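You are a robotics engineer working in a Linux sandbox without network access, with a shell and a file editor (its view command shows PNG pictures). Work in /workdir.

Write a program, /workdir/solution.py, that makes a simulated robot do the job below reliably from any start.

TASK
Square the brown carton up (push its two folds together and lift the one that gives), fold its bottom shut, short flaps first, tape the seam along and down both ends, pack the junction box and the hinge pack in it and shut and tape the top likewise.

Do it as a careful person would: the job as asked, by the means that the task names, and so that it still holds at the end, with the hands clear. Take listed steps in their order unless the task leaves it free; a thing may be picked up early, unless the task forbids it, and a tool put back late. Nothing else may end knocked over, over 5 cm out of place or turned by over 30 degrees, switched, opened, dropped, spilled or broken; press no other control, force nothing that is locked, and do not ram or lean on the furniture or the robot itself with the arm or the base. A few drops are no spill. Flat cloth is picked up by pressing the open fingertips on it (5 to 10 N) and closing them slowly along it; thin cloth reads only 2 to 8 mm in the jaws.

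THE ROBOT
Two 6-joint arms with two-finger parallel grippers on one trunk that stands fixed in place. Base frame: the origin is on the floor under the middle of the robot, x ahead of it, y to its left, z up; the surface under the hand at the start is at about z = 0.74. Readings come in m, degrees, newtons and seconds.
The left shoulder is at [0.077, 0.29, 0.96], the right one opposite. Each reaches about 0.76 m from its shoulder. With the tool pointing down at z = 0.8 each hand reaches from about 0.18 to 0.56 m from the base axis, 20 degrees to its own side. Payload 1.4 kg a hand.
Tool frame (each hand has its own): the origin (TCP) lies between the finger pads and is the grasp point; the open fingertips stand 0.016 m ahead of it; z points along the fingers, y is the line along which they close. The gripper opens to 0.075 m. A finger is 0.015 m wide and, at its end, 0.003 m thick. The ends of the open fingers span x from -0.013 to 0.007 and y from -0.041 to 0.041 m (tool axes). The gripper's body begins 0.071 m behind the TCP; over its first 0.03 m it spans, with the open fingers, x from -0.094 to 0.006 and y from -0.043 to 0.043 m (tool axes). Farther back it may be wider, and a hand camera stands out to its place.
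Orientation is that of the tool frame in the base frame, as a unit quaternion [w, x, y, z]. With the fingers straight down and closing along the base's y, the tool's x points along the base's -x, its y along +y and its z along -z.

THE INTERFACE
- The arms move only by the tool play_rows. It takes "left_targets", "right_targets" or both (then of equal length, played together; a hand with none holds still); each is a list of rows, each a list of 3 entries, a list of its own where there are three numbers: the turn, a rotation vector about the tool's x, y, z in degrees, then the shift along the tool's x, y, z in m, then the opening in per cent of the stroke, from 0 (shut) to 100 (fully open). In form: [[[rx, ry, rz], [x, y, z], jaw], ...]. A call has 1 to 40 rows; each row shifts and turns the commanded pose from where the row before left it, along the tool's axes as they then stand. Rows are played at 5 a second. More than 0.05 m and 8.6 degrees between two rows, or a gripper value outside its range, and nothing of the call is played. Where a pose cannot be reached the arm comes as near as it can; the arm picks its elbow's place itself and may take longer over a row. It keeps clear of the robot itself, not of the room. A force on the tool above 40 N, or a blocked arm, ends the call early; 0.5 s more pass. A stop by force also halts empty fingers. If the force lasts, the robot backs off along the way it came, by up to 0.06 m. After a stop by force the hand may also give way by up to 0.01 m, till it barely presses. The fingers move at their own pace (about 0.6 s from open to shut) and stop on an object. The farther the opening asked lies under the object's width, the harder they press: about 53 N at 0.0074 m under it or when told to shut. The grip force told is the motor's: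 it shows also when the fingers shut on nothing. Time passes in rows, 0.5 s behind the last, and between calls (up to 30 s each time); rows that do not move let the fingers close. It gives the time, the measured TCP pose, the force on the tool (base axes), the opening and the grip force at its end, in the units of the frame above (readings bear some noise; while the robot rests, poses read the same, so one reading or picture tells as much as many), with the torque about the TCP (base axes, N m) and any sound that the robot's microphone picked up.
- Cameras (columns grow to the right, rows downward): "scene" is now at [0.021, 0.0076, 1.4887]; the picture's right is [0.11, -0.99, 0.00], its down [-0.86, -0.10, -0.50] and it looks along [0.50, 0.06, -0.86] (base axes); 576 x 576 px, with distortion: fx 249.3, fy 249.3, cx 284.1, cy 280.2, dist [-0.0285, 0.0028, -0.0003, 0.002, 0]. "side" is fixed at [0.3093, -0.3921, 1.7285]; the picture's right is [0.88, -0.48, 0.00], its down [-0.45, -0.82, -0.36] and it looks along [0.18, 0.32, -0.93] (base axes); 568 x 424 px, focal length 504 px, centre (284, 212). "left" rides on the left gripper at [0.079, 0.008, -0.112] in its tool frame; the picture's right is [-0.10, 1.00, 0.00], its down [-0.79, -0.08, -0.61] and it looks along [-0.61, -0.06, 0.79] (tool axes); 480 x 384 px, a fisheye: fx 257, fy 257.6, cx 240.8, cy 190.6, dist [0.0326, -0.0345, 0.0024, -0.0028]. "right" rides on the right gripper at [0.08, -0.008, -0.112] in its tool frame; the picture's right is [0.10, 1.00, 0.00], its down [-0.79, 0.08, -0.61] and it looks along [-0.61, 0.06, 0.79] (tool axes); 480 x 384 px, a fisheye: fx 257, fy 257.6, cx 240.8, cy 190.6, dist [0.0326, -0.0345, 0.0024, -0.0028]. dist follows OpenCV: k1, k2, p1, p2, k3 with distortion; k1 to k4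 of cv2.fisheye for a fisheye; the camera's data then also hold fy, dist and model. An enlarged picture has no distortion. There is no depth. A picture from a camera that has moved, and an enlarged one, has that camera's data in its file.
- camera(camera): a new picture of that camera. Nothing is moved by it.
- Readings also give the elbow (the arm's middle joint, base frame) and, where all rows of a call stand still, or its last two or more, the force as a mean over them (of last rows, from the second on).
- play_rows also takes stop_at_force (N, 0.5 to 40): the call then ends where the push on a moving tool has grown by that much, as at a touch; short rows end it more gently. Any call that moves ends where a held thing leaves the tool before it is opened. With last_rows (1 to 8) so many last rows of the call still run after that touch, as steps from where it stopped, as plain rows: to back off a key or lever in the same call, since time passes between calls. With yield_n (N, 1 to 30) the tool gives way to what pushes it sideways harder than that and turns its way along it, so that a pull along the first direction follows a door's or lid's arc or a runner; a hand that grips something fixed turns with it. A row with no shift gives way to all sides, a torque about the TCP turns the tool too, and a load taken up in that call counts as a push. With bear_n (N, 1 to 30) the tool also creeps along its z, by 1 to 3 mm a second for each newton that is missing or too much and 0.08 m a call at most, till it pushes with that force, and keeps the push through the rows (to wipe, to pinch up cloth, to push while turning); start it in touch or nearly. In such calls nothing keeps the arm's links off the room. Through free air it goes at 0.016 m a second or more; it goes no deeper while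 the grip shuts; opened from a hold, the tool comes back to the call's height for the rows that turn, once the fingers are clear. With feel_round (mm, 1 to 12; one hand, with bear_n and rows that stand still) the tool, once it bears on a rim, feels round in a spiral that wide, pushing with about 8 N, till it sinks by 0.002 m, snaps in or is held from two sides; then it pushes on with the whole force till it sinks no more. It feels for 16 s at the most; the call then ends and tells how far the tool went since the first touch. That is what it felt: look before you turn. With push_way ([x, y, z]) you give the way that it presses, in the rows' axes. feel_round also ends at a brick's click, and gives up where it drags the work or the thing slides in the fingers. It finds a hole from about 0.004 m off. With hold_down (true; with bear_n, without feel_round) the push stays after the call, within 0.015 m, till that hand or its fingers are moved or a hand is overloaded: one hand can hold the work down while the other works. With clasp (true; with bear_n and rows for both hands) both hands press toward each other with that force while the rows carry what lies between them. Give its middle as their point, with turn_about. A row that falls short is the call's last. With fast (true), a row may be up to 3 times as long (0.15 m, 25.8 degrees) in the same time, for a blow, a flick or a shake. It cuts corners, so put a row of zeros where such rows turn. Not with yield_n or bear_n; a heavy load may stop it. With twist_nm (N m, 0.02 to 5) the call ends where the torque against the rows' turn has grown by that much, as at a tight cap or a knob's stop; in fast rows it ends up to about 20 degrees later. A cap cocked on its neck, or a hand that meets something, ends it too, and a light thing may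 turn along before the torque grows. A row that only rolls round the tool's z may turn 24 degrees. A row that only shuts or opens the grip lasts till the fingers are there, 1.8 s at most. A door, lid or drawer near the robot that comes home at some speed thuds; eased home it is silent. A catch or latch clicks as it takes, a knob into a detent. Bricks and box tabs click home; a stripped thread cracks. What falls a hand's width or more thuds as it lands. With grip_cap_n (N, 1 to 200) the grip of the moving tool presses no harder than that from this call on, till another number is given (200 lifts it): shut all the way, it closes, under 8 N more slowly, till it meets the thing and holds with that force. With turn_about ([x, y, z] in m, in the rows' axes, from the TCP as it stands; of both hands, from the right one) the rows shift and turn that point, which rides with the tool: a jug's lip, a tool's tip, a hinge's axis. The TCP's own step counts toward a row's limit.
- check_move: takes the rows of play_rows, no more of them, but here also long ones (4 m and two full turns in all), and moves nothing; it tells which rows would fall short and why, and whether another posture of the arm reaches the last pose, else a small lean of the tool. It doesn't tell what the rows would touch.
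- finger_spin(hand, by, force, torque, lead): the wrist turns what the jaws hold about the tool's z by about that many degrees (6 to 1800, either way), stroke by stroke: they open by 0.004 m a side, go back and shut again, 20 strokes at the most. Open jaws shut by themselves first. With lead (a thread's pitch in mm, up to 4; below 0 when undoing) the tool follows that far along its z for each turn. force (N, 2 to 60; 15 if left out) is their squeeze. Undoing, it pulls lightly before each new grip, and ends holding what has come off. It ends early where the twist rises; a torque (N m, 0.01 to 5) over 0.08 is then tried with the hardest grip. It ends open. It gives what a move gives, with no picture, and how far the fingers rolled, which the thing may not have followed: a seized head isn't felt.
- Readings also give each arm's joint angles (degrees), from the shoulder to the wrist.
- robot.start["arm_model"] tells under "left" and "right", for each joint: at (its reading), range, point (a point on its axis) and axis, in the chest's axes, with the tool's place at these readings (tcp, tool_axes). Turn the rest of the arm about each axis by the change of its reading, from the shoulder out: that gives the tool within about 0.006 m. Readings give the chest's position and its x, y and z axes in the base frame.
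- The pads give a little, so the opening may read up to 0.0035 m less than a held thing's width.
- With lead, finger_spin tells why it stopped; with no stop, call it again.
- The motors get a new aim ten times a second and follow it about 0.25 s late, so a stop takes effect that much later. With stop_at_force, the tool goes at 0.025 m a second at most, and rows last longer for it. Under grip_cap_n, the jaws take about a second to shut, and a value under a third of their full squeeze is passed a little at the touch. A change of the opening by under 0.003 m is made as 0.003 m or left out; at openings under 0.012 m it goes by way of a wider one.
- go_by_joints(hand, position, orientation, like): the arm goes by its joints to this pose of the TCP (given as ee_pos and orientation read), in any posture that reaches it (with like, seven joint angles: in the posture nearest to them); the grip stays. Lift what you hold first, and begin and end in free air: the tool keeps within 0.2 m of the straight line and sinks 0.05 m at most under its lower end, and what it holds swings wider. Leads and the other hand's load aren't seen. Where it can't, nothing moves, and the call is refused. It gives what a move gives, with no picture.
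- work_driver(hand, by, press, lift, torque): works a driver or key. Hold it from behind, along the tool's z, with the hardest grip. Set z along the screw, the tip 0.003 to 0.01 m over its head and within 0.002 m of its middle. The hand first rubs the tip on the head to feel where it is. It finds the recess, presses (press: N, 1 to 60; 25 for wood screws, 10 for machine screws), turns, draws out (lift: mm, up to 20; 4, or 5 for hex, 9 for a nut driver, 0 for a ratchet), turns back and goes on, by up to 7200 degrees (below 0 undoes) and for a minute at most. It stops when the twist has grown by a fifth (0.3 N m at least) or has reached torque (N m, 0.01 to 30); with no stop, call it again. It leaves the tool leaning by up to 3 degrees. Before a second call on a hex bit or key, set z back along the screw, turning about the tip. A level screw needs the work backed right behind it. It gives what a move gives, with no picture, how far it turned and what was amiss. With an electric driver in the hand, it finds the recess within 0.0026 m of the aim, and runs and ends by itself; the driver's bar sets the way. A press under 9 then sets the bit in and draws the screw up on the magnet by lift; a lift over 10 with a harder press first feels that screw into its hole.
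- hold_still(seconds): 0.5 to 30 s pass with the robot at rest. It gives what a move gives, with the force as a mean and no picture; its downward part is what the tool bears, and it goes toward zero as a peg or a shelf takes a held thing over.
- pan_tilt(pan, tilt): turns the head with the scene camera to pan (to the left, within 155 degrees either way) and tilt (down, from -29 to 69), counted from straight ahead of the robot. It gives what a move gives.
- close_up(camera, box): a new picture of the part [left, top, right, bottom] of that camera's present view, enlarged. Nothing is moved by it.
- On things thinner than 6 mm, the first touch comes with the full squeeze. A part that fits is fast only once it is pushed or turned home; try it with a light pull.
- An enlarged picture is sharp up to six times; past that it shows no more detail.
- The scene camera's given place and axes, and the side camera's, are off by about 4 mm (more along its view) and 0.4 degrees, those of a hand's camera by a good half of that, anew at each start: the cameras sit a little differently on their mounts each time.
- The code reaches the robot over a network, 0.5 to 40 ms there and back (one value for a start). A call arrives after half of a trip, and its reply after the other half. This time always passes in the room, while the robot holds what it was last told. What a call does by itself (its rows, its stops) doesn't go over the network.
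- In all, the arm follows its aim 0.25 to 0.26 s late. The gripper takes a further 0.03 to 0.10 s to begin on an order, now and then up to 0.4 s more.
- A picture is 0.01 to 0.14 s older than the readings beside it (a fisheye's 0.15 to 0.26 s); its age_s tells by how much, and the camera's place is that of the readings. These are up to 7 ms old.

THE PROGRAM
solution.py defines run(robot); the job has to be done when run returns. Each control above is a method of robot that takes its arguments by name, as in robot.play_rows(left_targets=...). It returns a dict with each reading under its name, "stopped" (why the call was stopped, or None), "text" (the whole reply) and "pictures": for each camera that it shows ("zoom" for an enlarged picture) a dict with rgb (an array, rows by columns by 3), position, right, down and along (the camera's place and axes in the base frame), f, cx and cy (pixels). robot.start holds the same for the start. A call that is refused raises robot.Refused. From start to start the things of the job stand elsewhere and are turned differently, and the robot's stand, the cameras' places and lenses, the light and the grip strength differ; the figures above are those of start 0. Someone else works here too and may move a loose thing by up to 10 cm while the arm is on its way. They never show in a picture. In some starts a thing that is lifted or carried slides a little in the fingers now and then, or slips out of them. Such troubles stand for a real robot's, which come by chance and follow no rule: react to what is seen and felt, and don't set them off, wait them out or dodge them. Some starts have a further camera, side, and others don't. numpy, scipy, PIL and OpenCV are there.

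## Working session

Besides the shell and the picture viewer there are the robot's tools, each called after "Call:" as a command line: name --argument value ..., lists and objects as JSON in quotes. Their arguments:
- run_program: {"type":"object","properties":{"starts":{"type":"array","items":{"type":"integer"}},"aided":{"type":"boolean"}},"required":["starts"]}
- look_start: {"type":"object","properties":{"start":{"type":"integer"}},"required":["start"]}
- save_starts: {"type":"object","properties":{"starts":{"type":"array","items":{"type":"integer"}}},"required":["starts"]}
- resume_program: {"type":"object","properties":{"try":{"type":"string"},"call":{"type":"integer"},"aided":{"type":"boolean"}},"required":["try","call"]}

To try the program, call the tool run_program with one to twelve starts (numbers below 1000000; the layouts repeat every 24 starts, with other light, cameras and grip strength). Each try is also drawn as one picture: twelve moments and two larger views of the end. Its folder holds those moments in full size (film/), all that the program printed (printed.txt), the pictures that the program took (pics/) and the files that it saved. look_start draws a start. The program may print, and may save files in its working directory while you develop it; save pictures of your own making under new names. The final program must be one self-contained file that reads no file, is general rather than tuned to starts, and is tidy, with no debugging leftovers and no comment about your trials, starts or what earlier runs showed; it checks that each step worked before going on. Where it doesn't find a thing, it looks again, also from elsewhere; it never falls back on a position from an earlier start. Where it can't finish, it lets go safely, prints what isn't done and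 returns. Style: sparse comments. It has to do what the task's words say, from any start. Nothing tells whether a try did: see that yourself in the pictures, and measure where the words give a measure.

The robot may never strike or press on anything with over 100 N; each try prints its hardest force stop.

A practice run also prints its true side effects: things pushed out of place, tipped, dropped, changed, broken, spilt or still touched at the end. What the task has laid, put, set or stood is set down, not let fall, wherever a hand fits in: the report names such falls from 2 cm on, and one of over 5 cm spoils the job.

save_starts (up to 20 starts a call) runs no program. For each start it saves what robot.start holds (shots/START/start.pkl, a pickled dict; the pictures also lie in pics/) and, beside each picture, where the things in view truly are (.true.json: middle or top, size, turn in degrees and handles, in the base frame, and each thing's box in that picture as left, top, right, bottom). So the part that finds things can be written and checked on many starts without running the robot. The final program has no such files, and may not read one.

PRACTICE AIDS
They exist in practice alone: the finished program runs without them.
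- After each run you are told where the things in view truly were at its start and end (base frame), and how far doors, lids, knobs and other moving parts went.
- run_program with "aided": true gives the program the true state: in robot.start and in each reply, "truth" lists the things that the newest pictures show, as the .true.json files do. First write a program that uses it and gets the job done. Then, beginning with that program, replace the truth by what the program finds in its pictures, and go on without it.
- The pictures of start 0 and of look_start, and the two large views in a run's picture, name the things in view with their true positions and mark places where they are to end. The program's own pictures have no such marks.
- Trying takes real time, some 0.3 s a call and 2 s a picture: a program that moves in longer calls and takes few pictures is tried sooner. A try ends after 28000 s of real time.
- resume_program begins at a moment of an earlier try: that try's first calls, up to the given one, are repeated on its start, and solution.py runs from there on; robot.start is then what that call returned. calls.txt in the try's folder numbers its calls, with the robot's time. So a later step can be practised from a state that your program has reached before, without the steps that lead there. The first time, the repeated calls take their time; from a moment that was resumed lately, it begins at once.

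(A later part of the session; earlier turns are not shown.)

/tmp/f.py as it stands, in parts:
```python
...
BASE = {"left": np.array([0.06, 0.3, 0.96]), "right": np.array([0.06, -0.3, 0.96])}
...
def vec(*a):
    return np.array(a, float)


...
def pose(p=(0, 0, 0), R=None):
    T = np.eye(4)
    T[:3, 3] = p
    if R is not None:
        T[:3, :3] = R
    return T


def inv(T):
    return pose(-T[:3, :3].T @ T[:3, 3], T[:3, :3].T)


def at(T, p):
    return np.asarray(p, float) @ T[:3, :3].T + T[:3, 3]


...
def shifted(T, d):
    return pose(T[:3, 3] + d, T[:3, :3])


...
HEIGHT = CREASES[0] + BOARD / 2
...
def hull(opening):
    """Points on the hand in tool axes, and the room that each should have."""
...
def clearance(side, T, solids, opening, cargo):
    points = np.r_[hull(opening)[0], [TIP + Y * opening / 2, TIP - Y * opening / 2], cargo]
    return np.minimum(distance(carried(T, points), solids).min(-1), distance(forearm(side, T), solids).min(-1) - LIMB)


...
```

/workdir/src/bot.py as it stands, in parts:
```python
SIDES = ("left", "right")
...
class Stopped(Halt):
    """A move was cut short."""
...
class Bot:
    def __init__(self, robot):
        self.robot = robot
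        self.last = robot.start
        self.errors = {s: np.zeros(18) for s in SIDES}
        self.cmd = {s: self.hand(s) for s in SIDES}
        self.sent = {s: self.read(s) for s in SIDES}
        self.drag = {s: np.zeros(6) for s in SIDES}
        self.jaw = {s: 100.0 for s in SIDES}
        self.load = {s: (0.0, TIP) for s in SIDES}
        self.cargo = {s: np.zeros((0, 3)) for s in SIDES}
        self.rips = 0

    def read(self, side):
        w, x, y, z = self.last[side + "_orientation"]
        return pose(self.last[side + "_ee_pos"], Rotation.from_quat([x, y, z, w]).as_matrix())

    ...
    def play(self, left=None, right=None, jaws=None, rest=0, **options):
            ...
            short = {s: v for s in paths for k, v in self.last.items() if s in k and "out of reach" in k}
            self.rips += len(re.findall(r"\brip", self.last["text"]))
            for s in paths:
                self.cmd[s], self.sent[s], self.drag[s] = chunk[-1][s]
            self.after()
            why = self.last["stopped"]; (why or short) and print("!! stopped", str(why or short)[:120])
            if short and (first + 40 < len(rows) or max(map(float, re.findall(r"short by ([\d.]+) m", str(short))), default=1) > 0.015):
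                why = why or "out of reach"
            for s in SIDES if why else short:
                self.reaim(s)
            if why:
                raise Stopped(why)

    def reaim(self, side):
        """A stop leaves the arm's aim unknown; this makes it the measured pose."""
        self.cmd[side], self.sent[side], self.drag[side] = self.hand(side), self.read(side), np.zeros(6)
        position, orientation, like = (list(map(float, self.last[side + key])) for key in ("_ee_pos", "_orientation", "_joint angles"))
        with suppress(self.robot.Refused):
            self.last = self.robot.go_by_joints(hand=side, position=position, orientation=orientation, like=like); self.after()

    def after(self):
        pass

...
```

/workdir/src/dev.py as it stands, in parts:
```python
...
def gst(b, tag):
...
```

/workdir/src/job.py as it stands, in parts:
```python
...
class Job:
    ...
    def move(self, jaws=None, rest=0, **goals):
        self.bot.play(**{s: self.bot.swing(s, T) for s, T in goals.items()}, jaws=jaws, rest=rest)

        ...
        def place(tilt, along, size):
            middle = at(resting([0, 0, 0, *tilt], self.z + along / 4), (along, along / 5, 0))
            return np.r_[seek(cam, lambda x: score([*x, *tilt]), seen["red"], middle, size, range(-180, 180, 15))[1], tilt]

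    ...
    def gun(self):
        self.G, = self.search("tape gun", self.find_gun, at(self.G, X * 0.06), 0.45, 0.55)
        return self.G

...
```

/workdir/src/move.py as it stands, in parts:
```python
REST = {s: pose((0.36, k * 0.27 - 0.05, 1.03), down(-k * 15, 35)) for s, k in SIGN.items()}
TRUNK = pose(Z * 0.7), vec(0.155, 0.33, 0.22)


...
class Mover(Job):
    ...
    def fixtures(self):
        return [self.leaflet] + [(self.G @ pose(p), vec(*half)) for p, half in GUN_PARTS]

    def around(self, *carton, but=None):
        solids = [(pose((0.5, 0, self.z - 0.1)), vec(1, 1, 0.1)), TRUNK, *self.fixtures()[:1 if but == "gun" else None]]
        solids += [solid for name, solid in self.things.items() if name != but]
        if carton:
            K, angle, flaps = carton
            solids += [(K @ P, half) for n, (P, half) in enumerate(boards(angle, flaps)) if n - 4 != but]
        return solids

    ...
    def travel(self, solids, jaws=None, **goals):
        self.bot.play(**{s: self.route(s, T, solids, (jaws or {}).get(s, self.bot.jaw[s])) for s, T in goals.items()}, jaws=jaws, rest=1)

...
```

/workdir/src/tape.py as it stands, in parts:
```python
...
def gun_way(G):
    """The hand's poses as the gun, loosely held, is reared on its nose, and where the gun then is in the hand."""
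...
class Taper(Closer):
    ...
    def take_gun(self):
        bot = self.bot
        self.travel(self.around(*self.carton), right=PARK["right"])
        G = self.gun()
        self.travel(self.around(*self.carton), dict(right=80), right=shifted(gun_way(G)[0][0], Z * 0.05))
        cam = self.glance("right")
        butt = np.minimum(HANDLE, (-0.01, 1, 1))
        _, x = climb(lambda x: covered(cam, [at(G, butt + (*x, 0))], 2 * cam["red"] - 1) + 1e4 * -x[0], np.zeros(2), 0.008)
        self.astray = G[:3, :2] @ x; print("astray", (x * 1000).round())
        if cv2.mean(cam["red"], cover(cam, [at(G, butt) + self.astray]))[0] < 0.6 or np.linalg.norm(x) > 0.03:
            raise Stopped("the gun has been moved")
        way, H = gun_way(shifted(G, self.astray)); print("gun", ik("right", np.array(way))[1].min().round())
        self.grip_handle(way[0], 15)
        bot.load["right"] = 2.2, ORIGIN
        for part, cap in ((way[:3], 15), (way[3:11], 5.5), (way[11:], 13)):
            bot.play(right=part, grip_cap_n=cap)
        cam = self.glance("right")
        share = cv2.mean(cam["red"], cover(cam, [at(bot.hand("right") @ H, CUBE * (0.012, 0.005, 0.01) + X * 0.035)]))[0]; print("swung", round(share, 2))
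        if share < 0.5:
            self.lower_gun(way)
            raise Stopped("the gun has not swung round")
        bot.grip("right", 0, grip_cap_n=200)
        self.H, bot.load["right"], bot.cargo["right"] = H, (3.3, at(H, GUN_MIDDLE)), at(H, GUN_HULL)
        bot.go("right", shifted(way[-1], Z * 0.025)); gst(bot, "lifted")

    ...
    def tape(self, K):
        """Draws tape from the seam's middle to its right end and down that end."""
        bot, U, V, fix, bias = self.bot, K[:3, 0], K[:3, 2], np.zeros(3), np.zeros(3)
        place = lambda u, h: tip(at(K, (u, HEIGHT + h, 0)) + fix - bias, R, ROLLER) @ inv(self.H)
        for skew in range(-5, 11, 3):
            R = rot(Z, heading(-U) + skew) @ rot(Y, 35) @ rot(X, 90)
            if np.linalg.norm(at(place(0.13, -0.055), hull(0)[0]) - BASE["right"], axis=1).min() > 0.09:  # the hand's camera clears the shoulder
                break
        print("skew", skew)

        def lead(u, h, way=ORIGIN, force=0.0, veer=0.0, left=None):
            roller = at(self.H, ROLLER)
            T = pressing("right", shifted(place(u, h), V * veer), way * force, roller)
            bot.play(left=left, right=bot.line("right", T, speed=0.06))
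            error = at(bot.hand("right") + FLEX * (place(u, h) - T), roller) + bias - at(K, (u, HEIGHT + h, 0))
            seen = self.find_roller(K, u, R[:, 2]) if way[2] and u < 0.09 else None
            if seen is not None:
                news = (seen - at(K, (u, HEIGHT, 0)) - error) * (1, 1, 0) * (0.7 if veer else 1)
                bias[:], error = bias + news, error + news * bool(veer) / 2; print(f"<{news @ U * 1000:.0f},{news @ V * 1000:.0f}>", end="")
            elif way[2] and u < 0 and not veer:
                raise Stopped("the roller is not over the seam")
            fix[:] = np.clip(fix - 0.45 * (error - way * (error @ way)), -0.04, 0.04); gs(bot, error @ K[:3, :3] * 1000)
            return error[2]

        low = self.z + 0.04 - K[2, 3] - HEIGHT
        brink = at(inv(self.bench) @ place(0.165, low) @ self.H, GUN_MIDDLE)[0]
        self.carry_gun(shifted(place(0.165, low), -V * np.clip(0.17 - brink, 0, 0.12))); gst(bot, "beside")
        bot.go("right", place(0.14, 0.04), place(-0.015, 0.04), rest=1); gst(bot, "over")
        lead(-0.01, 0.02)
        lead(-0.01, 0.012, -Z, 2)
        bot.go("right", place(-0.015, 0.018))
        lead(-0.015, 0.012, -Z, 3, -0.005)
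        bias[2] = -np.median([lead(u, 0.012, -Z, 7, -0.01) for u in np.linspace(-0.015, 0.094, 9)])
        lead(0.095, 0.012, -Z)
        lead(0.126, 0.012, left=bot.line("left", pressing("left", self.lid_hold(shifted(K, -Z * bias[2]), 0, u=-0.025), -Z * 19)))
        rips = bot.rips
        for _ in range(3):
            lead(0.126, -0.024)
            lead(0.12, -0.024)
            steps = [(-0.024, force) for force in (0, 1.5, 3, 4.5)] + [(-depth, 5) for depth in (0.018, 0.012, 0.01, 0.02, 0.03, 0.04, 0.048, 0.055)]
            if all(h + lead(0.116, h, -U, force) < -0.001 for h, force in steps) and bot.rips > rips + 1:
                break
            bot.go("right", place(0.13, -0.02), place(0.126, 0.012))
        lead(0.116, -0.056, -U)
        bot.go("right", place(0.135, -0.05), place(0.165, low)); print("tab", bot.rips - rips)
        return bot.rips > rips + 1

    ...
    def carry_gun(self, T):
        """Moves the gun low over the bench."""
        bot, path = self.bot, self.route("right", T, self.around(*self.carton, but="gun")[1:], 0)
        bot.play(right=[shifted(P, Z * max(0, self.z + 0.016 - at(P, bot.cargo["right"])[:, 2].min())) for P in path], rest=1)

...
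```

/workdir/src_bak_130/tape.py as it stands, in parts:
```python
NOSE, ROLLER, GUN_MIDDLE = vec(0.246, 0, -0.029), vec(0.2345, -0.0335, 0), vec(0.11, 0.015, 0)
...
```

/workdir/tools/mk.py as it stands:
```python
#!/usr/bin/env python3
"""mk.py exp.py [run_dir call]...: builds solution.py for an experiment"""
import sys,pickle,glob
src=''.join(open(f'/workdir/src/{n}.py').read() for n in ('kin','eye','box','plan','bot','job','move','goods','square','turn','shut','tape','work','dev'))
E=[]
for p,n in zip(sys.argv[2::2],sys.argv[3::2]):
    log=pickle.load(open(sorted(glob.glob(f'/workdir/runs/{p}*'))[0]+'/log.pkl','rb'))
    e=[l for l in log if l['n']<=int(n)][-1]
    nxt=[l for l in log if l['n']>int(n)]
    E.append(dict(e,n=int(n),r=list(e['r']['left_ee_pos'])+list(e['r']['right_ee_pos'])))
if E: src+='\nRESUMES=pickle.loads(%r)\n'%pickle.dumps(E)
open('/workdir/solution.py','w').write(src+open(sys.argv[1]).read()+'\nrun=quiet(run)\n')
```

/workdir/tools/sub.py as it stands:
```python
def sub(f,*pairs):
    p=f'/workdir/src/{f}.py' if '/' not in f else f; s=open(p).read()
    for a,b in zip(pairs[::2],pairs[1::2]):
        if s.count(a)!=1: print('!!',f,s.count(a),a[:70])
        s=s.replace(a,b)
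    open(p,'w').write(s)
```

```bash
cd /workdir && python3 - <<'E'
exec(open('tools/sub.py').read())
sub('/workdir/src/bot.py',"""            for s in SIDES if why else short:
                self.reaim(s)
""","""            self.adrift |= set(SIDES if why else short)
            for s in sorted(self.adrift):
                self.reaim(s)
""","like=like); self.after()\n","like=like); self.after()\n            self.adrift.remove(side)\n",
"        self.rips = 0\n","        self.rips, self.adrift = 0, set()\n")
sub('/workdir/src/move.py',"TRUNK, *self.fixtures()[:1 if but == \"gun\" else None]]\n        solids += [solid for name, solid in self.things.items() if name != but]",
"TRUNK, self.wall()]\n        solids += self.fixtures()[:1 if but == \"gun\" else None] + [solid for name, solid in self.things.items() if name != but]",
"    def around(self","""    def wall(self):
        return self.bench @ pose(-Y * (BENCH + 0.1)), vec(1, 0.1, 1)

    def around(self""","TRUNK = pose(Z * 0.7), vec(0.155, 0.33, 0.22)\n","TRUNK, BENCH = (pose(Z * 0.7), vec(0.155, 0.33, 0.22)), 1.21\n")
sub('/workdir/src/tape.py',"""            if np.linalg.norm(at(place(0.13, -0.055), hull(0)[0]) - BASE["right"], axis=1).min() > 0.09:  # the hand's camera clears the shoulder
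""","""            if off_shoulder(place(0.13, -0.055)) > 0.09:
""","""        for skew in range(-5, 11, 3):
""","""        off_shoulder = lambda T: np.linalg.norm(at(T, hull(0)[0]) - BASE["right"], axis=1).min()
        for skew in range(-5, 11, 3):
""","""        low = self.z + 0.04 - K[2, 3] - HEIGHT
        brink = at(inv(self.bench) @ place(0.165, low) @ self.H, GUN_MIDDLE)[0]
        self.carry_gun(shifted(place(0.165, low), -V * np.clip(0.17 - brink, 0, 0.12))); gst(bot, "beside")
""","""        def beside(margin):
            T = place(0.165, self.z + 0.04 - K[2, 3] - HEIGHT)
            brink = at(inv(self.bench) @ T @ self.H, GUN_MIDDLE)[0]
            return shifted(T, -V * np.clip(max(margin - brink, 0.11 - off_shoulder(T)), 0, 0.12))

        self.carry_gun(beside(0.17)); gst(bot, "beside")
""","place(0.135, -0.05), place(0.165, low))","place(0.135, -0.05), beside(0.05))",
"""        G = self.gun()
        self.travel(self.around(*self.carton), dict(right=80)""","""        G = self.gun()
        if clearance("right", np.array(gun_way(G)[0]), [self.wall()], 0.06, bot.cargo["right"]).min() < 0.01:
            raise Stopped("the gun lies too near the wall")
        self.travel(self.around(*self.carton), dict(right=80)""")
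E
grep -n "BENCH\b" src/*.py | head; grep -n "self.move(\|bot.swing" src/*.py | cut -c1-160; sed -n 195,212p runs/146_start187/calls.txt | tr '\n' ';'; grep -n "snap" runs/146_start189/out.txt | grep -o ".\{60\}snap.\{0,20\}"; cat src/work.py src/main.py
```

```text
src/move.py:4:TRUNK, BENCH = (pose(Z * 0.7), vec(0.155, 0.33, 0.22)), 1.21
src/move.py:22:        return self.bench @ pose(-Y * (BENCH + 0.1)), vec(1, 0.1, 1)
src/job.py:56:        self.bot.play(**{s: self.bot.swing(s, T) for s, T in goals.items()}, jaws=jaws, rest=rest)
src/job.py:105:        self.move(**PARK)
src/job.py:116:            self.move(rest=1, **{s: shifted(T, -X * max(near, 0) * 1.3) for s, T in goals.items()})
src/job.py:136:        self.move(**PARK)
src/move.py:44:                path += bot.swing(side, T, path[-1])
src/square.py:118:        self.move(left=stop(0.05))
195 366.2 s camera;196 368.0 s play_rows;197 371.8 s play_rows;198 372.9 s play_rows;199 375.1 s play_rows;200 378.3 s play_rows;201 379.1 s go_by_joints;202 379.9 s go_by_joints;203 380.7 s play_rows;204 382.2 s play_rows;205 383.0 s play_rows;206 384.4 s play_rows;207 387.7 s play_rows;208 387.8 s close_up;209 391.6 s play_rows;210 391.7 s close_up;211 392.0 s close_up;212 401.2 s play_rows; -48 0 | -4 0 -1)(117 -57 1 | -4 -1 1)(121 -60 -2 | 0 -2 0)*snap tab 3
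47 -2 | -3 1 -2)(117 -55 -2 | -3 0 -1)(120 -55 -7 | 0 1 -5)*snap tab 4


class Work(Taper):
    """The steps of the job."""

    def choose_spot(self, gap):
        """Where the carton is to stand: in good reach of both hands, with room to turn it and to lay it down to the right."""
        spots = grid(self.z)[200:440:4, 480:880:8].reshape(-1, 3)
        lacks = (0.11 - at(inv(self.bench), spots)[:, 0], gap - distance(spots, [self.leaflet]), 0.115 - distance(spots - Y * 0.14, self.fixtures()[1:]))
        inward = np.clip(0.12 - at(inv(self.bench), (0.42, -0.27, 0))[0], 0, 0.025)  # keeps the gun over the bench, too
        strain = np.linalg.norm((spots[:, :2] - (0.475 + inward, -0.04)) / (0.03, 0.06), axis=1)
        return spots[np.argmin(strain + (np.maximum(lacks, 0) ** 2).sum(0) / 0.012 ** 2)]

    def prepare(self):
        self.survey()
        self.spot, self.site = self.choose_spot(0.19), self.choose_spot(0.155); print("spot", self.spot, self.site)

    def shut_bottom(self):
        self.stand(self.site + X * 0.01, (-106, -98))
        self.seal()

    def turn_over(self):
        self.lay_down()
        self.stand(self.site, (-55, -45, -35))

    def fill(self):
        self.pack("hinge pack", -1)
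        self.pack("junction box", 1)
        self.drag = 2.0

    def steps(self):
        return [("find the things", self.prepare), ("square the carton", self.square), ("shut and tape the bottom", self.shut_bottom),
                ("turn the carton over", self.turn_over), ("pack the goods", self.fill), ("shut and tape the top", self.seal)]


def run(robot):
    work = Work(Bot(robot))
    steps = work.steps()
    try:
        while steps:
            steps[0][1]()
            steps.pop(0)
    except Exception as why:
        print(f"Stopped because {why}. Not done: {', '.join(name for name, _ in steps)}.")
        if work.carton is None:
            return
        with suppress(Halt, robot.Refused):
            work.recover()
    with suppress(Halt, robot.Refused):
        work.stand_back()
```

```bash
cd /workdir && ls && wc -l src/*.py && diff -r src src_bak_144 | head -200
```

```text
cal
exp
final_130.py
final_136.py
final_145.py
in69.png
in82.png
pics
runs
shots
solution.py
src
src_bak_102
src_bak_121
src_bak_127
src_bak_130
src_bak_136
src_bak_144
start0
tools
v
   136 src/bot.py
    30 src/box.py
   251 src/dev.py
   242 src/eye.py
   151 src/goods.py
   275 src/job.py
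   149 src/kin.py
    17 src/main.py
    85 src/move.py
   105 src/plan.py
   190 src/shut.py
   169 src/square.py
   225 src/tape.py
   168 src/turn.py
    33 src/work.py
  2226 total
diff -r src/bot.py src_bak_144/bot.py
43c43
<         self.rips, self.adrift = 0, set()
---
>         self.rips = 0
111,112c111
<             self.adrift |= set(SIDES if why else short)
<             for s in sorted(self.adrift):
---
>             for s in SIDES if why else short:
123d121
<             self.adrift.remove(side)
diff -r src/move.py src_bak_144/move.py
4c4
< TRUNK, BENCH = (pose(Z * 0.7), vec(0.155, 0.33, 0.22)), 1.21
---
> TRUNK = pose(Z * 0.7), vec(0.155, 0.33, 0.22)
21,23d20
<     def wall(self):
<         return self.bench @ pose(-Y * (BENCH + 0.1)), vec(1, 0.1, 1)
< 
25,26c22,23
<         solids = [(pose((0.5, 0, self.z - 0.1)), vec(1, 1, 0.1)), TRUNK, self.wall()]
<         solids += self.fixtures()[:1 if but == "gun" else None] + [solid for name, solid in self.things.items() if name != but]
---
>         solids = [(pose((0.5, 0, self.z - 0.1)), vec(1, 1, 0.1)), TRUNK, *self.fixtures()[:1 if but == "gun" else None]]
>         solids += [solid for name, solid in self.things.items() if name != but]
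diff -r src/tape.py src_bak_144/tape.py
34,35d33
<         if clearance("right", np.array(gun_way(G)[0]), [self.wall()], 0.06, bot.cargo["right"]).min() < 0.01:
<             raise Stopped("the gun lies too near the wall")
68d65
<         off_shoulder = lambda T: np.linalg.norm(at(T, hull(0)[0]) - BASE["right"], axis=1).min()
71c68
<             if off_shoulder(place(0.13, -0.055)) > 0.09:
---
>             if np.linalg.norm(at(place(0.13, -0.055), hull(0)[0]) - BASE["right"], axis=1).min() > 0.09:  # the hand's camera clears the shoulder
89,94c86,88
<         def beside(margin):
<             T = place(0.165, self.z + 0.04 - K[2, 3] - HEIGHT)
<             brink = at(inv(self.bench) @ T @ self.H, GUN_MIDDLE)[0]
<             return shifted(T, -V * np.clip(max(margin - brink, 0.11 - off_shoulder(T)), 0, 0.12))
< 
<         self.carry_gun(beside(0.17)); gst(bot, "beside")
---
>         low = self.z + 0.04 - K[2, 3] - HEIGHT
>         brink = at(inv(self.bench) @ place(0.165, low) @ self.H, GUN_MIDDLE)[0]
>         self.carry_gun(shifted(place(0.165, low), -V * np.clip(0.17 - brink, 0, 0.12))); gst(bot, "beside")
112c106
<         bot.go("right", place(0.135, -0.05), beside(0.05)); print("tab", bot.rips - rips)
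---
>         bot.go("right", place(0.135, -0.05), place(0.165, low)); print("tab", bot.rips - rips)
```

```bash
cd /workdir && cat src/bot.py src/move.py src/tape.py src/work.py src/main.py
```

```text
SIDES = ("left", "right")


def friction(q):
    weight = 0.92 * np.sin(q[1]) + 0.58 * np.cos(q[1] + q[2] - FORE_BEND) + 0.15 * np.cos(q[1:4].sum())
    return np.radians([0.28, 0.21 + abs(weight), 0.85, 1.0, 0.8, 0.8])


class Halt(Exception):
    """The job cannot go on."""


class Stopped(Halt):
    """A move was cut short."""


def nearest(side, T):
    """T, or where a joint's limit forbids it, the fingertips in their place and the hand turned as little as may be."""
    q, margin = ik(side, T)
    if margin > 0.5:
        return T
    miss = lambda P: np.r_[at(P - T, TIP), 0.03 * logm(P[:3, :3] @ T[:3, :3].T)]
    bounds = LOW + SLIP[side] + 0.01, HIGH + SLIP[side] - 0.01
    fit = least_squares(lambda q: miss(fk(side, q)), np.clip(q, *bounds), bounds=bounds); margin < -5 and print(f"!{side[0]}{margin:.0f}", end=" ")
    if np.linalg.norm(fit.fun) > 0.015:
        raise Stopped("out of reach")
    return fk(side, fit.x)


class Bot:
    def __init__(self, robot):
        self.robot = robot
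        self.last = robot.start
        self.errors = {s: np.zeros(18) for s in SIDES}
        self.cmd = {s: self.hand(s) for s in SIDES}
        self.sent = {s: self.read(s) for s in SIDES}
        self.drag = {s: np.zeros(6) for s in SIDES}
        self.jaw = {s: 100.0 for s in SIDES}
        self.load = {s: (0.0, TIP) for s in SIDES}
        self.cargo = {s: np.zeros((0, 3)) for s in SIDES}
        self.rips, self.adrift = 0, set()

    def read(self, side):
        w, x, y, z = self.last[side + "_orientation"]
        return pose(self.last[side + "_ee_pos"], Rotation.from_quat([x, y, z, w]).as_matrix())

    def hand(self, side):
        return truer(side, ik(side, self.read(side))[0], self.errors[side])

    def opening(self, side):
        return self.last[side + "_opening"]

    def force(self, side):
        return vec(*self.last.get(side + "_mean force", self.last[side + "_force"]))

    def line(self, side, *goals, speed=0.12, spin=35, start=None):
        path, A = [], self.cmd[side] if start is None else start
        for B in goals:
            n = int(np.ceil(max(np.linalg.norm(B[:3, 3] - A[:3, 3]) / (0.2 * speed),
                                np.degrees(np.linalg.norm(logm(A[:3, :3].T @ B[:3, :3]))) / (0.2 * spin), 1)))
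            path += [blend(A, B, (i + 1) / n) for i in range(n)]
            A = B
        return path

    def swing(self, side, B, start=None):
        A = self.cmd[side] if start is None else start
        ends = ik(side, A)[0], ik(side, B)[0]
        path = np.array([fk(side, q) for q in np.linspace(*ends, 9)])
        steps = np.diff(path, axis=0)
        n = int(8 * max(np.linalg.norm(steps[:, :3, 3], axis=1).max() / 0.04, np.linalg.norm(steps[:, :3, :3], axis=(1, 2)).max() / 0.18))
        return [fk(side, q) for q in np.linspace(*ends, n + 2)[1:-1]] + [B]

    def play(self, left=None, right=None, jaws=None, rest=0, **options):
        """Follows the paths, leading each joint by its friction."""
        paths = {s: [nearest(s, T) for T in p] for s, p in zip(SIDES, (left, right)) if p is not None}
        for s, value in (jaws or {}).items():
            self.jaw[s] = float(value)
            paths.setdefault(s, [self.cmd[s]])
        state = {s: (self.cmd[s], self.sent[s], self.drag[s]) for s in paths}
        rows = []
        for i in range(max(map(len, paths.values())) + rest):
            new, parts = {}, 1
            for s, (aim, sent, drag) in state.items():
                T = paths[s][min(i, len(paths[s]) - 1)]
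                q = joints(s, T, self.errors[s])
                drag = np.clip(drag + (q - joints(s, aim, self.errors[s])) / 0.003, -1, 1)
                sag = levers(s, q, self.load[s][1])[:, 2] * self.load[s][0] / STIFF
                new[s] = T, fk(s, np.clip(q + sag + friction(q) * drag, LOW + 0.01, HIGH - 0.01)), drag
                D = inv(sent) @ new[s][1]
                parts = max(parts, int(np.linalg.norm(D[:3, 3]) / 0.049) + 1, int(np.linalg.norm(logm(D[:3, :3])) / 0.148) + 1)
            rows += [{s: (blend(state[s][0], new[s][0], k / parts), blend(state[s][1], new[s][1], k / parts), new[s][2]) for s in paths}
                     for k in range(1, parts + 1)]
            state = new
        for first in range(0, len(rows), 40):
            chunk, args = rows[first:first + 40], {}
            for s in paths:
                sent = [self.sent[s]] + [row[s][1] for row in chunk]
                steps = [inv(P) @ Q for P, Q in zip(sent, sent[1:])]
                args[s + "_targets"] = [[np.degrees(logm(D[:3, :3])).tolist(), D[:3, 3].tolist(), self.jaw[s]] for D in steps]
            self.last = self.robot.play_rows(**args, **options)
            short = {s: v for s in paths for k, v in self.last.items() if s in k and "out of reach" in k}
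            self.rips += len(re.findall(r"\brip", self.last["text"]))
            for s in paths:
                self.cmd[s], self.sent[s], self.drag[s] = chunk[-1][s]
            self.after()
            why = self.last["stopped"]; (why or short) and print("!! stopped", str(why or short)[:120])
            if short and (first + 40 < len(rows) or max(map(float, re.findall(r"short by ([\d.]+) m", str(short))), default=1) > 0.015):
                why = why or "out of reach"
            self.adrift |= set(SIDES if why else short)
            for s in sorted(self.adrift):
                self.reaim(s)
            if why:
                raise Stopped(why)

    def reaim(self, side):
        """A stop leaves the arm's aim unknown; this makes it the measured pose."""
        self.cmd[side], self.sent[side], self.drag[side] = self.hand(side), self.read(side), np.zeros(6)
        position, orientation, like = (list(map(float, self.last[side + key])) for key in ("_ee_pos", "_orientation", "_joint angles"))
        with suppress(self.robot.Refused):
            self.last = self.robot.go_by_joints(hand=side, position=position, orientation=orientation, like=like); self.after()
            self.adrift.remove(side)

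    def after(self):
        pass

    def go(self, side, *goals, jaw=None, speed=0.12, spin=35, **options):
        self.play(**{side: self.line(side, *goals, speed=speed, spin=spin)}, jaws=None if jaw is None else {side: jaw}, **options)

    def grip(self, side, jaw, **options):
        self.play(jaws={side: jaw}, rest=2, **options)

    def settle(self, rounds=2, **goals):
        for _ in range(rounds):
            self.play(**{s: self.line(s, shifted(self.cmd[s], at(T, TIP) - at(self.hand(s), TIP))) for s, T in goals.items()}, rest=1)


REST = {s: pose((0.36, k * 0.27 - 0.05, 1.03), down(-k * 15, 35)) for s, k in SIGN.items()}
TRUNK, BENCH = (pose(Z * 0.7), vec(0.155, 0.33, 0.22)), 1.21


def tries(count, trouble):
    """Counts the tries at a step and halts the job when they are used up."""
    yield from range(count)
    raise Halt(trouble)


class Mover(Job):
    """Moves the hands clear of what is known to stand on the bench."""

    knocks = 0

    def fixtures(self):
        return [self.leaflet] + [(self.G @ pose(p), vec(*half)) for p, half in GUN_PARTS]

    def wall(self):
        return self.bench @ pose(-Y * (BENCH + 0.1)), vec(1, 0.1, 1)

    def around(self, *carton, but=None):
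        solids = [(pose((0.5, 0, self.z - 0.1)), vec(1, 1, 0.1)), TRUNK, self.wall()]
        solids += self.fixtures()[:1 if but == "gun" else None] + [solid for name, solid in self.things.items() if name != but]
        if carton:
            K, angle, flaps = carton
            solids += [(K @ P, half) for n, (P, half) in enumerate(boards(angle, flaps)) if n - 4 != but]
        return solids

    def route(self, side, B, solids, jaw):
        """Of a few ways to B, the one least likely to touch anything or to run a joint into its limit."""
        bot = self.bot
        A, openings = bot.cmd[side], (bot.opening(side), max(jaw * 0.00075, bot.opening(side) * bool(len(bot.cargo[side]))))
        best = np.inf, None
        clear = lambda T, up, back: shifted(T @ pose(-Z * back), Z * up)
        lifts = (0, 0.05), (0.06, 0), (0.06, 0.05), (0.13, 0), (0.1, 0.09)
        ways = [[]] + [[clear(T, *lift) for T in ends] for lift in lifts for ends in ((A,), (B,), (A, B))]
        ways += [[*way[:1], REST[side], *way[1:]] for way in ways[::3]]
        for way in ways:
            path = [A]
            for T in way + [B]:
                path += bot.swing(side, T, path[-1])
            risk = 0.03 * len(path)
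            if risk < best[0]:
                fine = np.linspace(path[:-1], path[1:], 3, endpoint=False).reshape(-1, 4, 4)
                gap = np.min([clearance(side, fine, solids, opening, bot.cargo[side]) for opening in openings], 0)
                risk += np.exp(-gap / 0.008).sum() + 0.1 * np.maximum(4 - ik(side, np.array(path))[1], 0).sum()
                best = min(best, (risk, path[1:], gap.min()), key=lambda found: found[0])
        if best[0] > 4 or best[2] < 0: print("!! route", side, round(best[0], 1), round(best[2] * 1000))
        return best[1]

    def travel(self, solids, jaws=None, **goals):
        self.bot.play(**{s: self.route(s, T, solids, (jaws or {}).get(s, self.bot.jaw[s])) for s, T in goals.items()}, jaws=jaws, rest=1)

    def stand_back(self):
        self.travel(self.around(*self.carton), **PARK)

    def rest(self):
        self.travel(self.around(*self.carton), **REST)

    def recover(self):
        """Lets go of the card and draws both hands back."""
        bot = self.bot
        for s in SIDES:
            with suppress(Stopped):
                bot.load[s], bot.cargo[s] = (0.0, TIP), np.zeros((0, 3))
                bot.go(s, bot.hand(s))
                if not bot.jaw[s] and bot.opening(s) > 0.001:
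                    bot.grip(s, min(100, bot.opening(s) / 0.00075 + 25))
                bot.go(s, shifted(bot.hand(s) @ pose(-Z * 0.025), Z * 0.035), speed=0.06)
        with suppress(Stopped):
            self.rest()

    @contextmanager
    def guarded(self):
        try:
            yield
        except Stopped as why:
            print("!! recover", str(why)[:30])
            self.knocks += bool(re.search("blocked|limit", str(why)))
            if self.knocks > 3:
                raise Halt("the arm keeps meeting something") from why
            self.recover()


FLEX, GUN_GRIP = 0.09, vec(-0.018, 0, -0.005)
GUN_HULL = np.array([p + corner * half for p, half in GUN_PARTS for corner in CUBE])
GUN_LAYS = (0, 0), (180, 0), (-20, 70), (20, -70)


def reared(t):
    return pose(NOSE, rot(Y, 52 * t)) @ pose(-NOSE)


def gun_way(G):
    """The hand's poses as the gun, loosely held, is reared on its nose, and where the gun then is in the hand."""
    yaw = heading(G[:3, 0])
    level = pose(G[:3, 3], rot(Z, yaw))
    gun = lambda t: level @ reared(t) @ inv(level) @ G
    if G[2, 2] < 0:
        way = [pose(at(gun(t / 2), GUN_GRIP), down(yaw + 180, 27, yaw)) for t in np.linspace(0, 1, 18)]
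        return way, inv(way[-1]) @ gun(0.5)
    first = max(range(0, 45, 5), key=lambda lean: min(ik("right", pose(at(G, GUN_GRIP + Z * h), down(yaw, lean)))[1] for h in (0, 0.08)) - lean / 4)
    way = [pose(at(gun(t), GUN_GRIP), down(yaw, first + (75 - first) * t)) for t in np.linspace(0, 1, 18)]
    return way, inv(way[-1]) @ gun(1)


class Taper(Closer):
    """Works the tape gun."""

    H = None

    def take_gun(self):
        bot = self.bot
        self.travel(self.around(*self.carton), right=PARK["right"])
        G = self.gun()
        if clearance("right", np.array(gun_way(G)[0]), [self.wall()], 0.06, bot.cargo["right"]).min() < 0.01:
            raise Stopped("the gun lies too near the wall")
        self.travel(self.around(*self.carton), dict(right=80), right=shifted(gun_way(G)[0][0], Z * 0.05))
        cam = self.glance("right")
        butt = np.minimum(HANDLE, (-0.01, 1, 1))
        _, x = climb(lambda x: covered(cam, [at(G, butt + (*x, 0))], 2 * cam["red"] - 1) + 1e4 * -x[0], np.zeros(2), 0.008)
        self.astray = G[:3, :2] @ x; print("astray", (x * 1000).round())
        if cv2.mean(cam["red"], cover(cam, [at(G, butt) + self.astray]))[0] < 0.6 or np.linalg.norm(x) > 0.03:
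            raise Stopped("the gun has been moved")
        way, H = gun_way(shifted(G, self.astray)); print("gun", ik("right", np.array(way))[1].min().round())
        self.grip_handle(way[0], 15)
        bot.load["right"] = 2.2, ORIGIN
        for part, cap in ((way[:3], 15), (way[3:11], 5.5), (way[11:], 13)):
            bot.play(right=part, grip_cap_n=cap)
        cam = self.glance("right")
        share = cv2.mean(cam["red"], cover(cam, [at(bot.hand("right") @ H, CUBE * (0.012, 0.005, 0.01) + X * 0.035)]))[0]; print("swung", round(share, 2))
        if share < 0.5:
            self.lower_gun(way)
            raise Stopped("the gun has not swung round")
        bot.grip("right", 0, grip_cap_n=200)
        self.H, bot.load["right"], bot.cargo["right"] = H, (3.3, at(H, GUN_MIDDLE)), at(H, GUN_HULL)
        bot.go("right", shifted(way[-1], Z * 0.025)); gst(bot, "lifted")

    def lay_gun(self):
        way, _ = gun_way(shifted(self.gun_place, self.astray))
        self.carry_gun(shifted(way[-1], Z * 0.025))
        self.bot.go("right", way[-1], speed=0.03, rest=1); gst(self.bot, "nose")
        self.lower_gun(way)
        self.G = self.gun_place

    def tape(self, K):
        """Draws tape from the seam's middle to its right end and down that end."""
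        bot, U, V, fix, bias = self.bot, K[:3, 0], K[:3, 2], np.zeros(3), np.zeros(3)
        place = lambda u, h: tip(at(K, (u, HEIGHT + h, 0)) + fix - bias, R, ROLLER) @ inv(self.H)
        off_shoulder = lambda T: np.linalg.norm(at(T, hull(0)[0]) - BASE["right"], axis=1).min()
        for skew in range(-5, 11, 3):
            R = rot(Z, heading(-U) + skew) @ rot(Y, 35) @ rot(X, 90)
            if off_shoulder(place(0.13, -0.055)) > 0.09:
                break
        print("skew", skew)

        def lead(u, h, way=ORIGIN, force=0.0, veer=0.0, left=None):
            roller = at(self.H, ROLLER)
            T = pressing("right", shifted(place(u, h), V * veer), way * force, roller)
            bot.play(left=left, right=bot.line("right", T, speed=0.06))
            error = at(bot.hand("right") + FLEX * (place(u, h) - T), roller) + bias - at(K, (u, HEIGHT + h, 0))
            seen = self.find_roller(K, u, R[:, 2]) if way[2] and u < 0.09 else None
            if seen is not None:
                news = (seen - at(K, (u, HEIGHT, 0)) - error) * (1, 1, 0) * (0.7 if veer else 1)
                bias[:], error = bias + news, error + news * bool(veer) / 2; print(f"<{news @ U * 1000:.0f},{news @ V * 1000:.0f}>", end="")
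            elif way[2] and u < 0 and not veer:
                raise Stopped("the roller is not over the seam")
            fix[:] = np.clip(fix - 0.45 * (error - way * (error @ way)), -0.04, 0.04); gs(bot, error @ K[:3, :3] * 1000)
            return error[2]

        def beside(margin):
            T = place(0.165, self.z + 0.04 - K[2, 3] - HEIGHT)
            brink = at(inv(self.bench) @ T @ self.H, GUN_MIDDLE)[0]
            return shifted(T, -V * np.clip(max(margin - brink, 0.11 - off_shoulder(T)), 0, 0.12))

        self.carry_gun(beside(0.17)); gst(bot, "beside")
        bot.go("right", place(0.14, 0.04), place(-0.015, 0.04), rest=1); gst(bot, "over")
        lead(-0.01, 0.02)
        lead(-0.01, 0.012, -Z, 2)
        bot.go("right", place(-0.015, 0.018))
        lead(-0.015, 0.012, -Z, 3, -0.005)
        bias[2] = -np.median([lead(u, 0.012, -Z, 7, -0.01) for u in np.linspace(-0.015, 0.094, 9)])
        lead(0.095, 0.012, -Z)
        lead(0.126, 0.012, left=bot.line("left", pressing("left", self.lid_hold(shifted(K, -Z * bias[2]), 0, u=-0.025), -Z * 19)))
        rips = bot.rips
        for _ in range(3):
            lead(0.126, -0.024)
            lead(0.12, -0.024)
            steps = [(-0.024, force) for force in (0, 1.5, 3, 4.5)] + [(-depth, 5) for depth in (0.018, 0.012, 0.01, 0.02, 0.03, 0.04, 0.048, 0.055)]
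            if all(h + lead(0.116, h, -U, force) < -0.001 for h, force in steps) and bot.rips > rips + 1:
                break
            bot.go("right", place(0.13, -0.02), place(0.126, 0.012))
        lead(0.116, -0.056, -U)
        bot.go("right", place(0.135, -0.05), beside(0.05)); print("tab", bot.rips - rips)
        return bot.rips > rips + 1

    def recover(self):
        for _ in range(3):
            if self.H is not None and self.bot.opening("right") > 0.012:
                with suppress(Stopped):
                    self.bot.go("right", shifted(self.bot.hand("right"), Z * 0.06))
                    self.lay_gun()
        self.H = None
        super().recover()

    def tape_half(self):
        done = False
        for _ in tries(5, "the tape does not take"):
            self.shut()
            with self.guarded():
                self.take_gun()
                done |= self.tape(self.carton[0])
                self.lay_gun()
                self.lift_off()
            self.see()
            if self.G is not self.gun_place:
                self.restore_gun()
                self.see()
            if self.taped(0.005, 0.09) > 0.85 and done:
                return

    def seal(self):
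        self.tape_half()
        self.turn(self.spot, 180, 1.5)
        self.tape_half()

    def lower_gun(self, way):
        bot = self.bot
        self.H, bot.load["right"], bot.cargo["right"] = None, (1.0, ORIGIN), np.zeros((0, 3))
        bot.grip("right", 0, grip_cap_n=20)
        bot.play(right=way[::-1], rest=1); gst(bot, "laid")
        bot.load["right"] = 0.0, TIP
        bot.grip("right", 70, grip_cap_n=200)
        back = way[0] @ pose(-Z * 0.05 * abs(way[0][2, 1]))
        bot.go("right", back, shifted(back, Z * 0.08))

    def find_roller(self, K, u, axle):
        """Where the roller stands on the lid, by its black round end; None if that does not show."""
        cam = self.zoom(at(K, (u, HEIGHT, 0.01)), 0.2); gd(self, cam, K, u)
        across, along = np.mgrid[-55:56, -45:46]
        lid = at(K, np.dstack([along, 0 * along, across + 12]) / 1000 + (u, HEIGHT, 0))
        radius, quarter = np.hypot(across, along), (along <= 0) & (across >= 0)
        outside, inside = (quarter & (abs(radius - r) < 1.6) for r in (14.5, 10.5))
        match = cv2.filter2D(np.log(sample(cam, lid)[0][..., 0] + 10.0), -1, outside / outside.sum() - inside / inside.sum(), borderType=cv2.BORDER_REPLICATE)
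        ray = lid.reshape(-1, 3)[match.argmax()] - cam["position"]; self.match = match.max()
        return cam["position"] + ray * (1 + 0.012 / ray[2]) + axle * 0.0215 if match.max() > 0.45 else None

    def grip_handle(self, T, force, width=0.022):
        self.bot.go("right", T, speed=0.05)
        self.bot.grip("right", 0, grip_cap_n=force); st("handle", "right")
        if not -0.007 < self.bot.opening("right") - width < 0.01:
            raise Stopped("the handle is not in the hand")

    def shift_gun(self, G):
        """Carries the gun toward its place or, if it can only be laid on its back, to where it can be turned over."""
        bot, solids = self.bot, [*self.around(*self.carton, but="gun"), (TRUNK[0], TRUNK[1] + (0.02, 0.05, 0.05))]
        _, grip, place = max((self.gun_berth(G, *rolls, solids) for rolls in GUN_LAYS), key=lambda one: one[0])
        start, end, H, on_edge = G @ grip, place @ grip, inv(grip), abs(grip[2, 1]); print("shift", _.round(2), grip[:3, 2].round(2), place[:3, 3], heading(place[:3, 0]).round())
        self.travel(self.around(*self.carton), dict(right=80 + 19 * on_edge), right=start @ pose(-Z * 0.055))
        cam = self.glance("right")
        aside = max(np.arange(-0.02, 0.021, 0.002), key=lambda d: covered(cam, [at(G, HANDLE) + d * start[:3, 1]], cam["red"]) - 5e3 * abs(d)); print("aside", round(aside * 1000))
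        start = start @ pose(Y * aside)
        self.grip_handle(start, 200, 0.022 + 0.012 * on_edge)
        bot.load["right"], bot.cargo["right"] = (3.3, at(H, GUN_MIDDLE)), at(H, GUN_HULL)
        bot.go("right", shifted(start, Z * 0.025), speed=0.05); gst(bot, "up")
        self.carry_gun(shifted(end, Z * 0.025)); gst(bot, "there")
        self.lower_gun([end, shifted(end, Z * 0.012)])

    def restore_gun(self):
        """Brings a gun that has slipped back to its place, right side up."""
        for _ in tries(9, "the tape gun cannot be put back"):
            self.travel(self.around(*self.carton), right=PARK["right"])
            G = self.gun(); print("restore", G[:3, 3], Rotation.from_matrix(G[:3, :3]).as_euler("ZYX", True).round())
            if abs(at(G - self.gun_place, GUN_SKIN)).max() < 0.04:
                return
            with self.guarded():
                if G[2, 2] < -0.97 and ease("right", np.array(gun_way(G)[0]), self.around(*self.carton, but="gun")[1:], 0.06).min() > 0.2:
                    self.take_gun()
                    self.lay_gun()
                else:
                    self.shift_gun(G)

    def carry_gun(self, T):
        """Moves the gun low over the bench."""
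        bot, path = self.bot, self.route("right", T, self.around(*self.carton, but="gun")[1:], 0)
        bot.play(right=[shifted(P, Z * max(0, self.z + 0.016 - at(P, bot.cargo["right"])[:, 2].min())) for P in path], rest=1)

    def gun_berth(self, G, roll, twist, solids):
        """The best grip on the handle and place for laying the gun down at this roll, the hand rolled by twist, and their score."""
        posture, spots, turns = resting([0, 0, 0, 0, roll], 0), grid(self.z)[120:440:24, 40:560:32].reshape(-1, 3), range(0, 360, 20)
        places = np.array([pose(p, rot(Z, turn)) for p in spots for turn in turns]) @ posture
        if roll < 90:
            places[0] = pose((*self.gun_place[:2, 3], self.z), self.gun_place[:3, :3]) @ posture
            worth = 1 - abs(twist) / 400 - np.linalg.norm(places - places[0], axis=(1, 2)) / (1 + abs(twist) / 20)
        else:
            worth = np.min([ease("right", places @ inv(posture) @ T, solids[1:], 0.06) for T in gun_way(posture)[0][::17]], 0).clip(max=0.7)
        points = carried(places, GUN_HULL)
        x, y, _ = np.moveaxis(at(inv(self.bench), points), -1, 0)
        worth += 20 * np.min([x - 0.02, y + 1.1, distance(points, solids[1:]) - 0.03, 0 * x], (0, 2)) - np.linalg.norm(places - G, axis=(1, 2)) / 10
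        holds = [pose(X * along, rot(X, twist - roll)) @ pose(Z * (0.003 if twist else -0.003)) for along in (0.025, 0)]
        grips = np.array([hold @ pose(R=down(flip, lean)) for hold in holds for flip in (0, 180) for lean in range(-30, 61, 10)])
        head = [(pose(p), vec(*half)) for p, half in GUN_PARTS[1:]]
        serve = lambda P: np.min([room(grips, head, 0.06), *(ease("right", shifted(P, Z * h) @ grips, solids, 0.06) for h in (0, 0.05))], 0)
        best = (np.argsort(-worth.reshape(len(spots), -1), 0)[:12 if twist else 4] * len(turns) + np.arange(len(turns))).ravel()
        score = 3 * np.minimum([serve(places[n]) for n in best], serve(G).clip(max=0.5)) + worth[best, None] + grips[:, 0, 3]
        n, grip = np.unravel_index(score.argmax(), score.shape); print("berth", roll, score.max().round(2), serve(G)[grip].round(2), serve(places[best[n]])[grip].round(2), best[n], grip)
        return score.max(), grips[grip], places[best[n]]


class Work(Taper):
    """The steps of the job."""

    def choose_spot(self, gap):
        """Where the carton is to stand: in good reach of both hands, with room to turn it and to lay it down to the right."""
        spots = grid(self.z)[200:440:4, 480:880:8].reshape(-1, 3)
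        lacks = (0.11 - at(inv(self.bench), spots)[:, 0], gap - distance(spots, [self.leaflet]), 0.115 - distance(spots - Y * 0.14, self.fixtures()[1:]))
        inward = np.clip(0.12 - at(inv(self.bench), (0.42, -0.27, 0))[0], 0, 0.025)  # keeps the gun over the bench, too
        strain = np.linalg.norm((spots[:, :2] - (0.475 + inward, -0.04)) / (0.03, 0.06), axis=1)
        return spots[np.argmin(strain + (np.maximum(lacks, 0) ** 2).sum(0) / 0.012 ** 2)]

    def prepare(self):
        self.survey()
        self.spot, self.site = self.choose_spot(0.19), self.choose_spot(0.155); print("spot", self.spot, self.site)

    def shut_bottom(self):
        self.stand(self.site + X * 0.01, (-106, -98))
        self.seal()

    def turn_over(self):
        self.lay_down()
        self.stand(self.site, (-55, -45, -35))

    def fill(self):
        self.pack("hinge pack", -1)
        self.pack("junction box", 1)
        self.drag = 2.0

    def steps(self):
        return [("find the things", self.prepare), ("square the carton", self.square), ("shut and tape the bottom", self.shut_bottom),
                ("turn the carton over", self.turn_over), ("pack the goods", self.fill), ("shut and tape the top", self.seal)]


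def run(robot):
    work = Work(Bot(robot))
    steps = work.steps()
    try:
        while steps:
            steps[0][1]()
            steps.pop(0)
    except Exception as why:
        print(f"Stopped because {why}. Not done: {', '.join(name for name, _ in steps)}.")
        if work.carton is None:
            return
        with suppress(Halt, robot.Refused):
            work.recover()
    with suppress(Halt, robot.Refused):
        work.stand_back()
```

```bash
cd /workdir && python3 tools/mk.py exp/e59.py && python3 -c "import ast;ast.parse(open('solution.py').read())" && wc -l solution.py && cat exp/e59.py
```

```text
2221 solution.py

def run(robot):
    b,j=begin(robot)
    try:
        for name,step in j.steps():
            step(); print("DONE",name,b.robot.n,round(b.last["clock"]))
        j.stand_back(); j.see()
    except Halt as e: print('HALT',e); j.recover(); j.see()
    finally:
        robot.pan_tilt(pan=120,tilt=0)
```

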